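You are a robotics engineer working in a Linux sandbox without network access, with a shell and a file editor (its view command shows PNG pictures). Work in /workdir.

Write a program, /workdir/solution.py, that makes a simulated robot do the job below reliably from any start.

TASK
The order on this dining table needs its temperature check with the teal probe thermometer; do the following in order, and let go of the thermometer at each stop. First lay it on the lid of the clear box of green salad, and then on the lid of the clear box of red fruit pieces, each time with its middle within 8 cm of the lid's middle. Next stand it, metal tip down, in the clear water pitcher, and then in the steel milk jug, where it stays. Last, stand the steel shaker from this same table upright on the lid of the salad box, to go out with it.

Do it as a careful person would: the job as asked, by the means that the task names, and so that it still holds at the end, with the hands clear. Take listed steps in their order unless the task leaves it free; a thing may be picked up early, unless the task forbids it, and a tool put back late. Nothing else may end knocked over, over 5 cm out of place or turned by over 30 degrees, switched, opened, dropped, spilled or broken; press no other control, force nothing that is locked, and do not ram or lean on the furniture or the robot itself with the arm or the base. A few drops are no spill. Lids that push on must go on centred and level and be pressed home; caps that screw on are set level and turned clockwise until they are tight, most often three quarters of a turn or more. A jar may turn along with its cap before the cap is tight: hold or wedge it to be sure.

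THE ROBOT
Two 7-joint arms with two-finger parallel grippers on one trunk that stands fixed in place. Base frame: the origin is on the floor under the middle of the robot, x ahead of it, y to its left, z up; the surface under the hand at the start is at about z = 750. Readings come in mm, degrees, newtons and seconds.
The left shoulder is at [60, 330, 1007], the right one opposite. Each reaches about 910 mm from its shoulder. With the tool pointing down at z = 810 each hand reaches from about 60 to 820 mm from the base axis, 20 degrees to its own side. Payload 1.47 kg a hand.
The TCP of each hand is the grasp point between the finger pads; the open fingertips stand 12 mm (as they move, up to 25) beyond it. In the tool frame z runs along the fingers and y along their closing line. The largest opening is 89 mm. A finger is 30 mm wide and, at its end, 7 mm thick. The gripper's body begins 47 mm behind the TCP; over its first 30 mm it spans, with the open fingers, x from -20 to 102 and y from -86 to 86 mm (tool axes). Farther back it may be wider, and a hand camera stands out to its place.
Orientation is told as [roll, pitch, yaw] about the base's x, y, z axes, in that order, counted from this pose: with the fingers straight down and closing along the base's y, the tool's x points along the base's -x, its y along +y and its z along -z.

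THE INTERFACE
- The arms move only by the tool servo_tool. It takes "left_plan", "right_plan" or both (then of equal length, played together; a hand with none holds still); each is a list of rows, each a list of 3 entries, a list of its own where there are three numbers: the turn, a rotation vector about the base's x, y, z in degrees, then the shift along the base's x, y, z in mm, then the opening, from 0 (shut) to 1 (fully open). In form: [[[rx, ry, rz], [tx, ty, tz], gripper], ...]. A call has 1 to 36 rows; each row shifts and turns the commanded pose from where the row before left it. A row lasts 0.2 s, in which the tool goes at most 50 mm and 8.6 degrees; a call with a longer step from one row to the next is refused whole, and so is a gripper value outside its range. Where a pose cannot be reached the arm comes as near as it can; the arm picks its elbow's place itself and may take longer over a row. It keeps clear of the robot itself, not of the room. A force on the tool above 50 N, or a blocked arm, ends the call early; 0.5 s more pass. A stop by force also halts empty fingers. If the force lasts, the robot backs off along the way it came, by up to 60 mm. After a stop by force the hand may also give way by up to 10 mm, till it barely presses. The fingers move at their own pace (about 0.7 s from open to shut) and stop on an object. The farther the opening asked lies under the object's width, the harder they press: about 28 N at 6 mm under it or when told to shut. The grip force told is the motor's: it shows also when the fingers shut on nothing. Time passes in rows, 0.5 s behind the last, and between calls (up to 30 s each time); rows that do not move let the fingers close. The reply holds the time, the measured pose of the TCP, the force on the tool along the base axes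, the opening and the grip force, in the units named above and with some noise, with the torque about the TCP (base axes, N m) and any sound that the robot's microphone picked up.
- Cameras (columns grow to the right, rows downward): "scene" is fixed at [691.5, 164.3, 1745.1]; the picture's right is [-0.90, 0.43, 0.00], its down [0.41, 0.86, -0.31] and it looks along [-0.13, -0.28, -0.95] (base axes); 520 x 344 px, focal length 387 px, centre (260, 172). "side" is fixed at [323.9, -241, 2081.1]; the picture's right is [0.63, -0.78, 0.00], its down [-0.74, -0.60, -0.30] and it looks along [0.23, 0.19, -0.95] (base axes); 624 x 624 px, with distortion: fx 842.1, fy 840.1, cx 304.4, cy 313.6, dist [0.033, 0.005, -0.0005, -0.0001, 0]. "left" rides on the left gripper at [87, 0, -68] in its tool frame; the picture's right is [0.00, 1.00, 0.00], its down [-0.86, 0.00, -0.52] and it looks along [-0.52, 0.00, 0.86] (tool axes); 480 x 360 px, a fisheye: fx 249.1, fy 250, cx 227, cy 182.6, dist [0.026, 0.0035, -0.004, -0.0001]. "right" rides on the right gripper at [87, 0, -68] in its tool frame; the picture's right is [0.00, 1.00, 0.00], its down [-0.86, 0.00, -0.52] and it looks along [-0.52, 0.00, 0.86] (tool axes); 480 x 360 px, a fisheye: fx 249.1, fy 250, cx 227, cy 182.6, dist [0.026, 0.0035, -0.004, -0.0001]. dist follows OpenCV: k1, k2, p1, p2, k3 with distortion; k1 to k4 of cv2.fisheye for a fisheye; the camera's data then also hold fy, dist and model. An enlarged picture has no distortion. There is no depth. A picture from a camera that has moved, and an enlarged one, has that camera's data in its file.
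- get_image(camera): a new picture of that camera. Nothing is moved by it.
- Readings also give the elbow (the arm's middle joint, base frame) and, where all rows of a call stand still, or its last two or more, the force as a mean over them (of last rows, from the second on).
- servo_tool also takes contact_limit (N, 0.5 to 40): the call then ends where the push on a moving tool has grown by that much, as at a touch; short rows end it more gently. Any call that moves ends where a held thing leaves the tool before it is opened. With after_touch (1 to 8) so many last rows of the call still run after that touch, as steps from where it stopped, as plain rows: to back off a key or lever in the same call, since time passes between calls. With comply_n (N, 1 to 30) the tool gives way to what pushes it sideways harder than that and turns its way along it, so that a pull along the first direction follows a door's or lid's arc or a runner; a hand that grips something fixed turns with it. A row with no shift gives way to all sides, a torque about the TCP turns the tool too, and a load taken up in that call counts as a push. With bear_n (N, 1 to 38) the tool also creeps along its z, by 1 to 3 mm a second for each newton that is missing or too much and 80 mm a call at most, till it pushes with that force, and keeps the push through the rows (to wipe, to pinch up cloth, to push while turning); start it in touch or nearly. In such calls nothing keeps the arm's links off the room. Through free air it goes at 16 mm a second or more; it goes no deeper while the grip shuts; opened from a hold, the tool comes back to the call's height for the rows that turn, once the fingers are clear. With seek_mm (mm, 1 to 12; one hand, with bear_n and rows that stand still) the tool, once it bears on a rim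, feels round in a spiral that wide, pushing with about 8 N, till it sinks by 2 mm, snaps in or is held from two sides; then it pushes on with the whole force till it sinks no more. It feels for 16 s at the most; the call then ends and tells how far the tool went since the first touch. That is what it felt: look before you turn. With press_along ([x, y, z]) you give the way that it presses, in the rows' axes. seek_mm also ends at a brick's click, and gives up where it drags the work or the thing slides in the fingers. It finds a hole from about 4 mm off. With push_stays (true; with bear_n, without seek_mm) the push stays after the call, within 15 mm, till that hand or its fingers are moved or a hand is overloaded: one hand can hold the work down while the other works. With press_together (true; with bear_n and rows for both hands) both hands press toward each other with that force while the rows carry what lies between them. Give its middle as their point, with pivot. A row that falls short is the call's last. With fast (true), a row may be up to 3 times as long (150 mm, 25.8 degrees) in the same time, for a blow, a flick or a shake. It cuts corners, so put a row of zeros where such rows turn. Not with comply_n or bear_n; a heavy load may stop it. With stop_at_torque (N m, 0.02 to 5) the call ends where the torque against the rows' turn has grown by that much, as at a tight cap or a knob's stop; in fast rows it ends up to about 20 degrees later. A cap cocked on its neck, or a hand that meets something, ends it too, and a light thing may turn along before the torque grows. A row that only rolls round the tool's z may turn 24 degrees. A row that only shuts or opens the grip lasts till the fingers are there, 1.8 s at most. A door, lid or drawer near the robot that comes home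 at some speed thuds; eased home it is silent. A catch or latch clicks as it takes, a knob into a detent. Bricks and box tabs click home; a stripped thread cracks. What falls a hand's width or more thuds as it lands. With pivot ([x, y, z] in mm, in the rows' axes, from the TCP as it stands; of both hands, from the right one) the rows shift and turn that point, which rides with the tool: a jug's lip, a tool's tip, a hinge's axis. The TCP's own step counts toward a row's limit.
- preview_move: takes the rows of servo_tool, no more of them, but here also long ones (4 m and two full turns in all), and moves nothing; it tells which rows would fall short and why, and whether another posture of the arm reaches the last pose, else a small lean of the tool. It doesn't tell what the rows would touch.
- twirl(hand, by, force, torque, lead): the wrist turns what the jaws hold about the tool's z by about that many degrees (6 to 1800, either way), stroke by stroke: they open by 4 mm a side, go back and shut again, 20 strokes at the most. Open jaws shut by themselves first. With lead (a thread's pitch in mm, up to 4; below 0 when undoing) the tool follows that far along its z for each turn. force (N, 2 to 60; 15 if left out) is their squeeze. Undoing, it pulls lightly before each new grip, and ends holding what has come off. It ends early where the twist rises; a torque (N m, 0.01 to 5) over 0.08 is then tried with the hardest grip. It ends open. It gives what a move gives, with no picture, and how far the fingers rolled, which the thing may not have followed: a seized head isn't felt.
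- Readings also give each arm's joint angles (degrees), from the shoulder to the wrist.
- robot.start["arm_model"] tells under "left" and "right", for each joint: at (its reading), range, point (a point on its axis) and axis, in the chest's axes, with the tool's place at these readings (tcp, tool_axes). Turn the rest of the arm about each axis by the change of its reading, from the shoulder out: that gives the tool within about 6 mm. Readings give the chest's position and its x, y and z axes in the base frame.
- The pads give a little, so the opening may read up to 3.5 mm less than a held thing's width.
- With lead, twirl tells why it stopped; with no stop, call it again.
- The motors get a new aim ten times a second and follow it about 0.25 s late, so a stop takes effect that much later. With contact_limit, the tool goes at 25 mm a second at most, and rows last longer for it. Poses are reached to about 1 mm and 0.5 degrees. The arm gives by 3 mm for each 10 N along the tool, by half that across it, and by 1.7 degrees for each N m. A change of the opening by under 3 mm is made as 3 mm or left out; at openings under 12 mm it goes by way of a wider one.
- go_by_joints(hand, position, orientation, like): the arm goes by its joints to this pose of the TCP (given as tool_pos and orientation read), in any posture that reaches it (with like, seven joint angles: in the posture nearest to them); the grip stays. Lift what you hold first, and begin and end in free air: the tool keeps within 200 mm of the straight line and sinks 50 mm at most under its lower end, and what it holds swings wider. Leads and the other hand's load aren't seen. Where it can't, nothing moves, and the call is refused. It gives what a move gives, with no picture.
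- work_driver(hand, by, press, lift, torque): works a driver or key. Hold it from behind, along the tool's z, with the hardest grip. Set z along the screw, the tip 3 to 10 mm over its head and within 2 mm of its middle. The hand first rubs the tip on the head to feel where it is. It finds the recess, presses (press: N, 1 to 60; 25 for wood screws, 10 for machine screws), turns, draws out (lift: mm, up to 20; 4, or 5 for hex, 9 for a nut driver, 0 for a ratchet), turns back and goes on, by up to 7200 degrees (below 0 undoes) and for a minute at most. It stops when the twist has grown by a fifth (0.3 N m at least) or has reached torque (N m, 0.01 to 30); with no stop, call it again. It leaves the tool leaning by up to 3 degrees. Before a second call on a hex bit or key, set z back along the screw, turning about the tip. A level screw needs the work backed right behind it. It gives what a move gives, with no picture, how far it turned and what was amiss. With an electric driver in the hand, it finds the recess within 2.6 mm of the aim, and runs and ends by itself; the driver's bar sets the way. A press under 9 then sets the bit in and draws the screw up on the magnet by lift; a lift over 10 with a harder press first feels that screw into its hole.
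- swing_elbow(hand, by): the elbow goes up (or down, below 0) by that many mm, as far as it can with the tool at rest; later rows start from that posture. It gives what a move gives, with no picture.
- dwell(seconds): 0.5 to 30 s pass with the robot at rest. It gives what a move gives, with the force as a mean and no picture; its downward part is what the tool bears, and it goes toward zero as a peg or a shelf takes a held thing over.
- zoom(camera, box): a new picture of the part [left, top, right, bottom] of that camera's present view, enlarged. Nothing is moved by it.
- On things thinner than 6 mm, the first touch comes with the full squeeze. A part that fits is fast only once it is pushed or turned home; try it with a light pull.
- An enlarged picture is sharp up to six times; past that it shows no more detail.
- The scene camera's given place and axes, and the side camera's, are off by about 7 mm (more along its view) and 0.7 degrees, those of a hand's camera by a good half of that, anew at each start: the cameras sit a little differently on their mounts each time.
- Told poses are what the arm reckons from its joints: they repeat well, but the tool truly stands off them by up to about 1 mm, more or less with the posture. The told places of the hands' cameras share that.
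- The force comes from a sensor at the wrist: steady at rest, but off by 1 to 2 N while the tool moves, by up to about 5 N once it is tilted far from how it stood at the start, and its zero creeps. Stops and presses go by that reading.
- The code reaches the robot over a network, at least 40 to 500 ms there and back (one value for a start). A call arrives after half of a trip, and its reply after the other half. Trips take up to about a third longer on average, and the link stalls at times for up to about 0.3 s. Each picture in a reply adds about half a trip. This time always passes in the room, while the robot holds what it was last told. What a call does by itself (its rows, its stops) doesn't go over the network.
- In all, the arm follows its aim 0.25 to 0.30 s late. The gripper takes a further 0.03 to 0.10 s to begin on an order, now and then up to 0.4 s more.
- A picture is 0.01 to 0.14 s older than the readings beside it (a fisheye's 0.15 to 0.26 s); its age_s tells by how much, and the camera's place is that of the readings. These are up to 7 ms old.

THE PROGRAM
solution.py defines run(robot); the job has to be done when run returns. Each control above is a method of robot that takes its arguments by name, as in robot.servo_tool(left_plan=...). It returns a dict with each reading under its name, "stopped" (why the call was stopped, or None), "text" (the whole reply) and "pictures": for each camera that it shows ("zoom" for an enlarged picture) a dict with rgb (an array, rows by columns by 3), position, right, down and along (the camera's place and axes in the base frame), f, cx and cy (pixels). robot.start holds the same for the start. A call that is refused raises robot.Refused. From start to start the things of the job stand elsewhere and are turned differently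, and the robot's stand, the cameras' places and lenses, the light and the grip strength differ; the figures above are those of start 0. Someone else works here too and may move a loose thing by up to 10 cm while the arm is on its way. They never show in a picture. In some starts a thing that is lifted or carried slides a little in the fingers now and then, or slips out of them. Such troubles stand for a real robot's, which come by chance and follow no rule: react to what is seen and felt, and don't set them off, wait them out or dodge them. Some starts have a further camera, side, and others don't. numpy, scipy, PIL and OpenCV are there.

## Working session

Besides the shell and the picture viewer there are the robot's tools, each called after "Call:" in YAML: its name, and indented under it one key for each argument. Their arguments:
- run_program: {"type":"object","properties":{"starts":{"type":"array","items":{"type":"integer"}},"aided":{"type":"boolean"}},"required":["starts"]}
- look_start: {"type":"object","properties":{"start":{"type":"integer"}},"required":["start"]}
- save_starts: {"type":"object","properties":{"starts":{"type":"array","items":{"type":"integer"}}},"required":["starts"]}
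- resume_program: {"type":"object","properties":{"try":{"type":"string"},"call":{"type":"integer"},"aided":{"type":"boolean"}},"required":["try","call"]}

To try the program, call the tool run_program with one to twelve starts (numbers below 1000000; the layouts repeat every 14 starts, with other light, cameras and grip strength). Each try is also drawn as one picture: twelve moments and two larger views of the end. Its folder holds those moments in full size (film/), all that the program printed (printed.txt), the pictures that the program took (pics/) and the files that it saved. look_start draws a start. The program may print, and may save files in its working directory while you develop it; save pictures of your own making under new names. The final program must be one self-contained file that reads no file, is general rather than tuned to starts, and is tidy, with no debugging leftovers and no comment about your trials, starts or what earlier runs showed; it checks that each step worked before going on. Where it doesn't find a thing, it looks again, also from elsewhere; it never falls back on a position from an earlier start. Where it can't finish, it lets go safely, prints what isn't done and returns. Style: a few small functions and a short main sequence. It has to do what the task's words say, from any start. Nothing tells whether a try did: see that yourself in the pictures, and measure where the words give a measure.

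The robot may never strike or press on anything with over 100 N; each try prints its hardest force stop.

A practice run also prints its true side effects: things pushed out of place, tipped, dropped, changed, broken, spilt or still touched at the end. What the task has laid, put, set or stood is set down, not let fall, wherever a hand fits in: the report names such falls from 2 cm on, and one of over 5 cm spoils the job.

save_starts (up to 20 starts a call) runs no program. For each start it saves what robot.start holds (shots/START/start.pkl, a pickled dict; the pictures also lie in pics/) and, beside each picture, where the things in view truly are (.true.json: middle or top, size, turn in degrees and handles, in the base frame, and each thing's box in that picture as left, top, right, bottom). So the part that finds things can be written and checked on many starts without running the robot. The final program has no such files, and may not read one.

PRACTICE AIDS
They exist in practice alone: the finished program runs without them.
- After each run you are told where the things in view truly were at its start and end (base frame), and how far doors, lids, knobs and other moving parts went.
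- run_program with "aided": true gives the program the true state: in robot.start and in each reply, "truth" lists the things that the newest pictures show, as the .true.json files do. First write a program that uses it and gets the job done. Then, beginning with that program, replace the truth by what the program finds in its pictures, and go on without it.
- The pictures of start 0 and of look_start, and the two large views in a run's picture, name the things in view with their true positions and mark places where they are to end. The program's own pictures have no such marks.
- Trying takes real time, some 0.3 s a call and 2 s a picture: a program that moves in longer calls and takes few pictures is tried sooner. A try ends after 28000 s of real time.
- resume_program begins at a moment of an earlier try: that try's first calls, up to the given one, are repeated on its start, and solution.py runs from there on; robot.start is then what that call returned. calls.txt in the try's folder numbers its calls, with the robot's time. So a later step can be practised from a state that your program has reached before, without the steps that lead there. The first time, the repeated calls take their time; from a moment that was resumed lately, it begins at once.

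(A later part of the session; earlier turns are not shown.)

View /tmp/x.png

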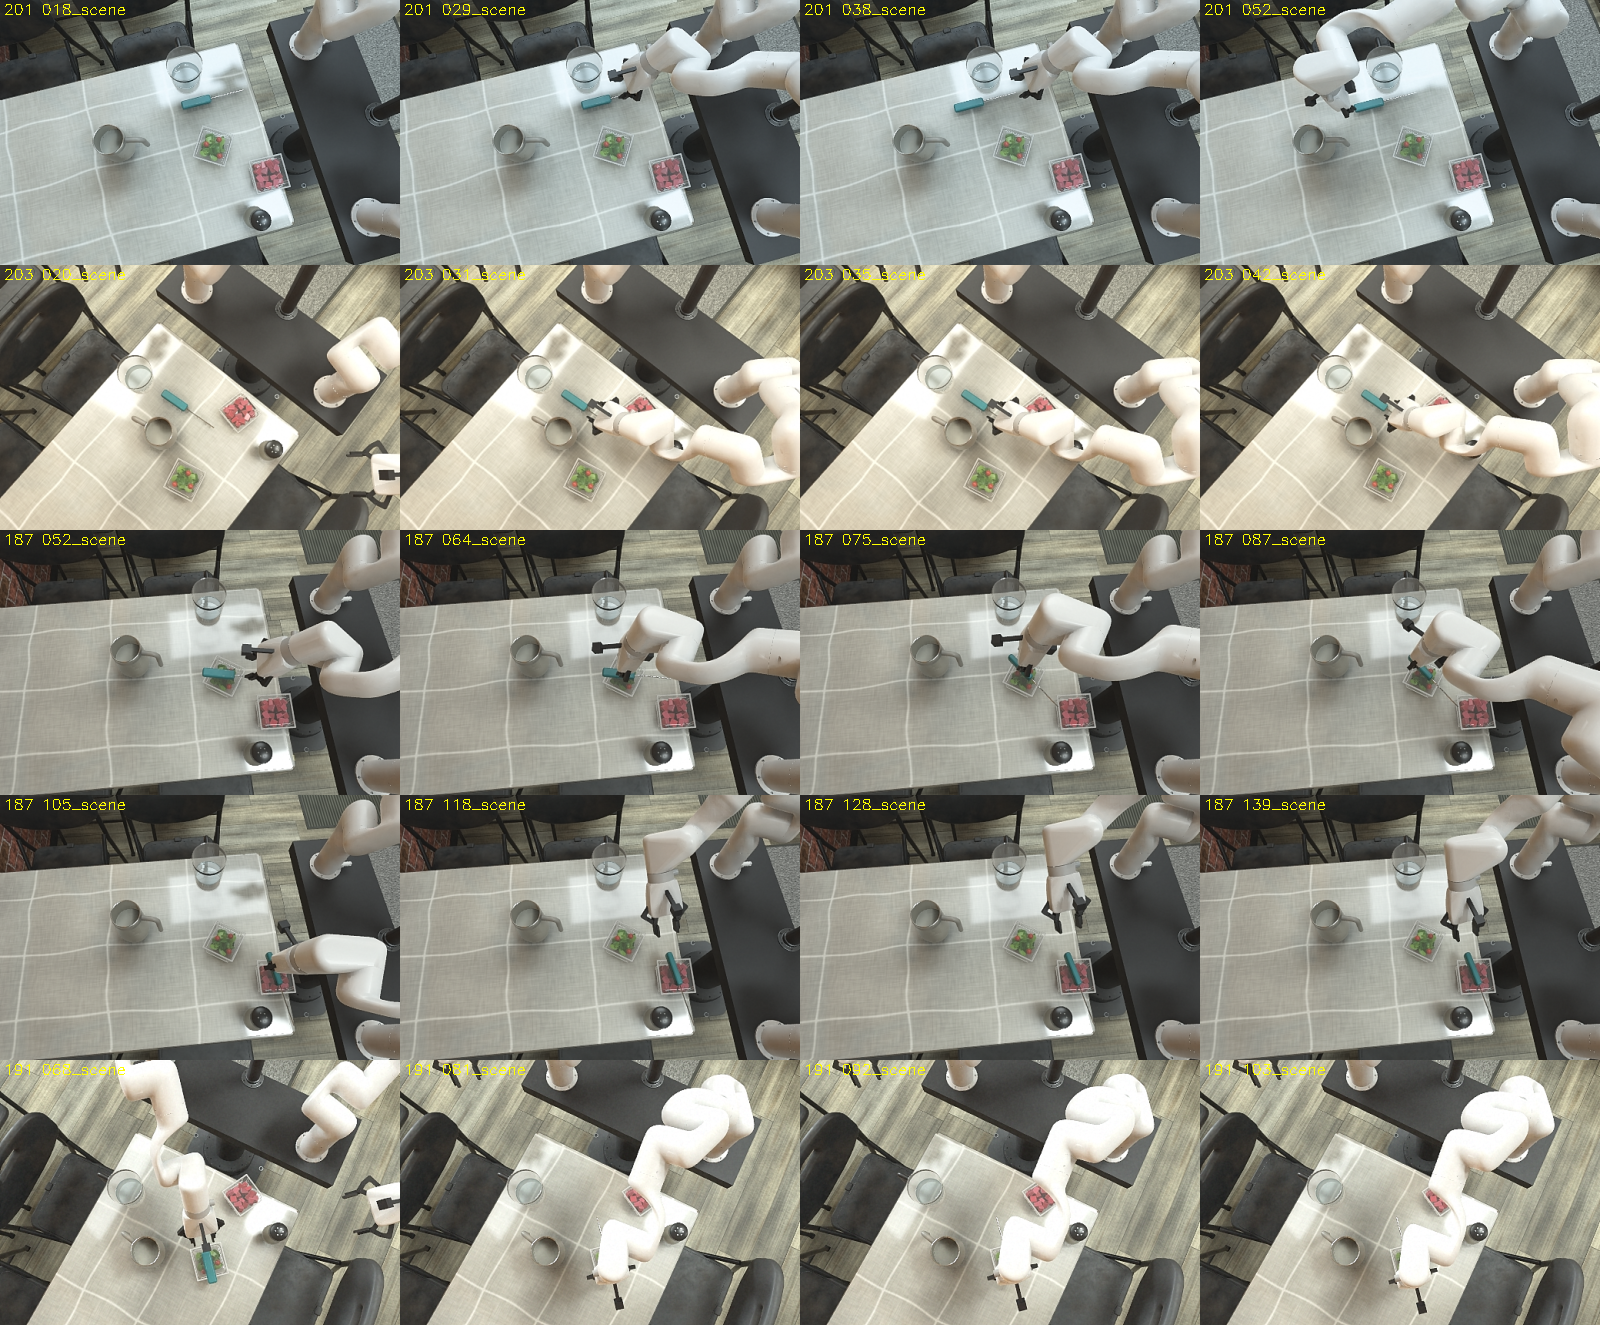

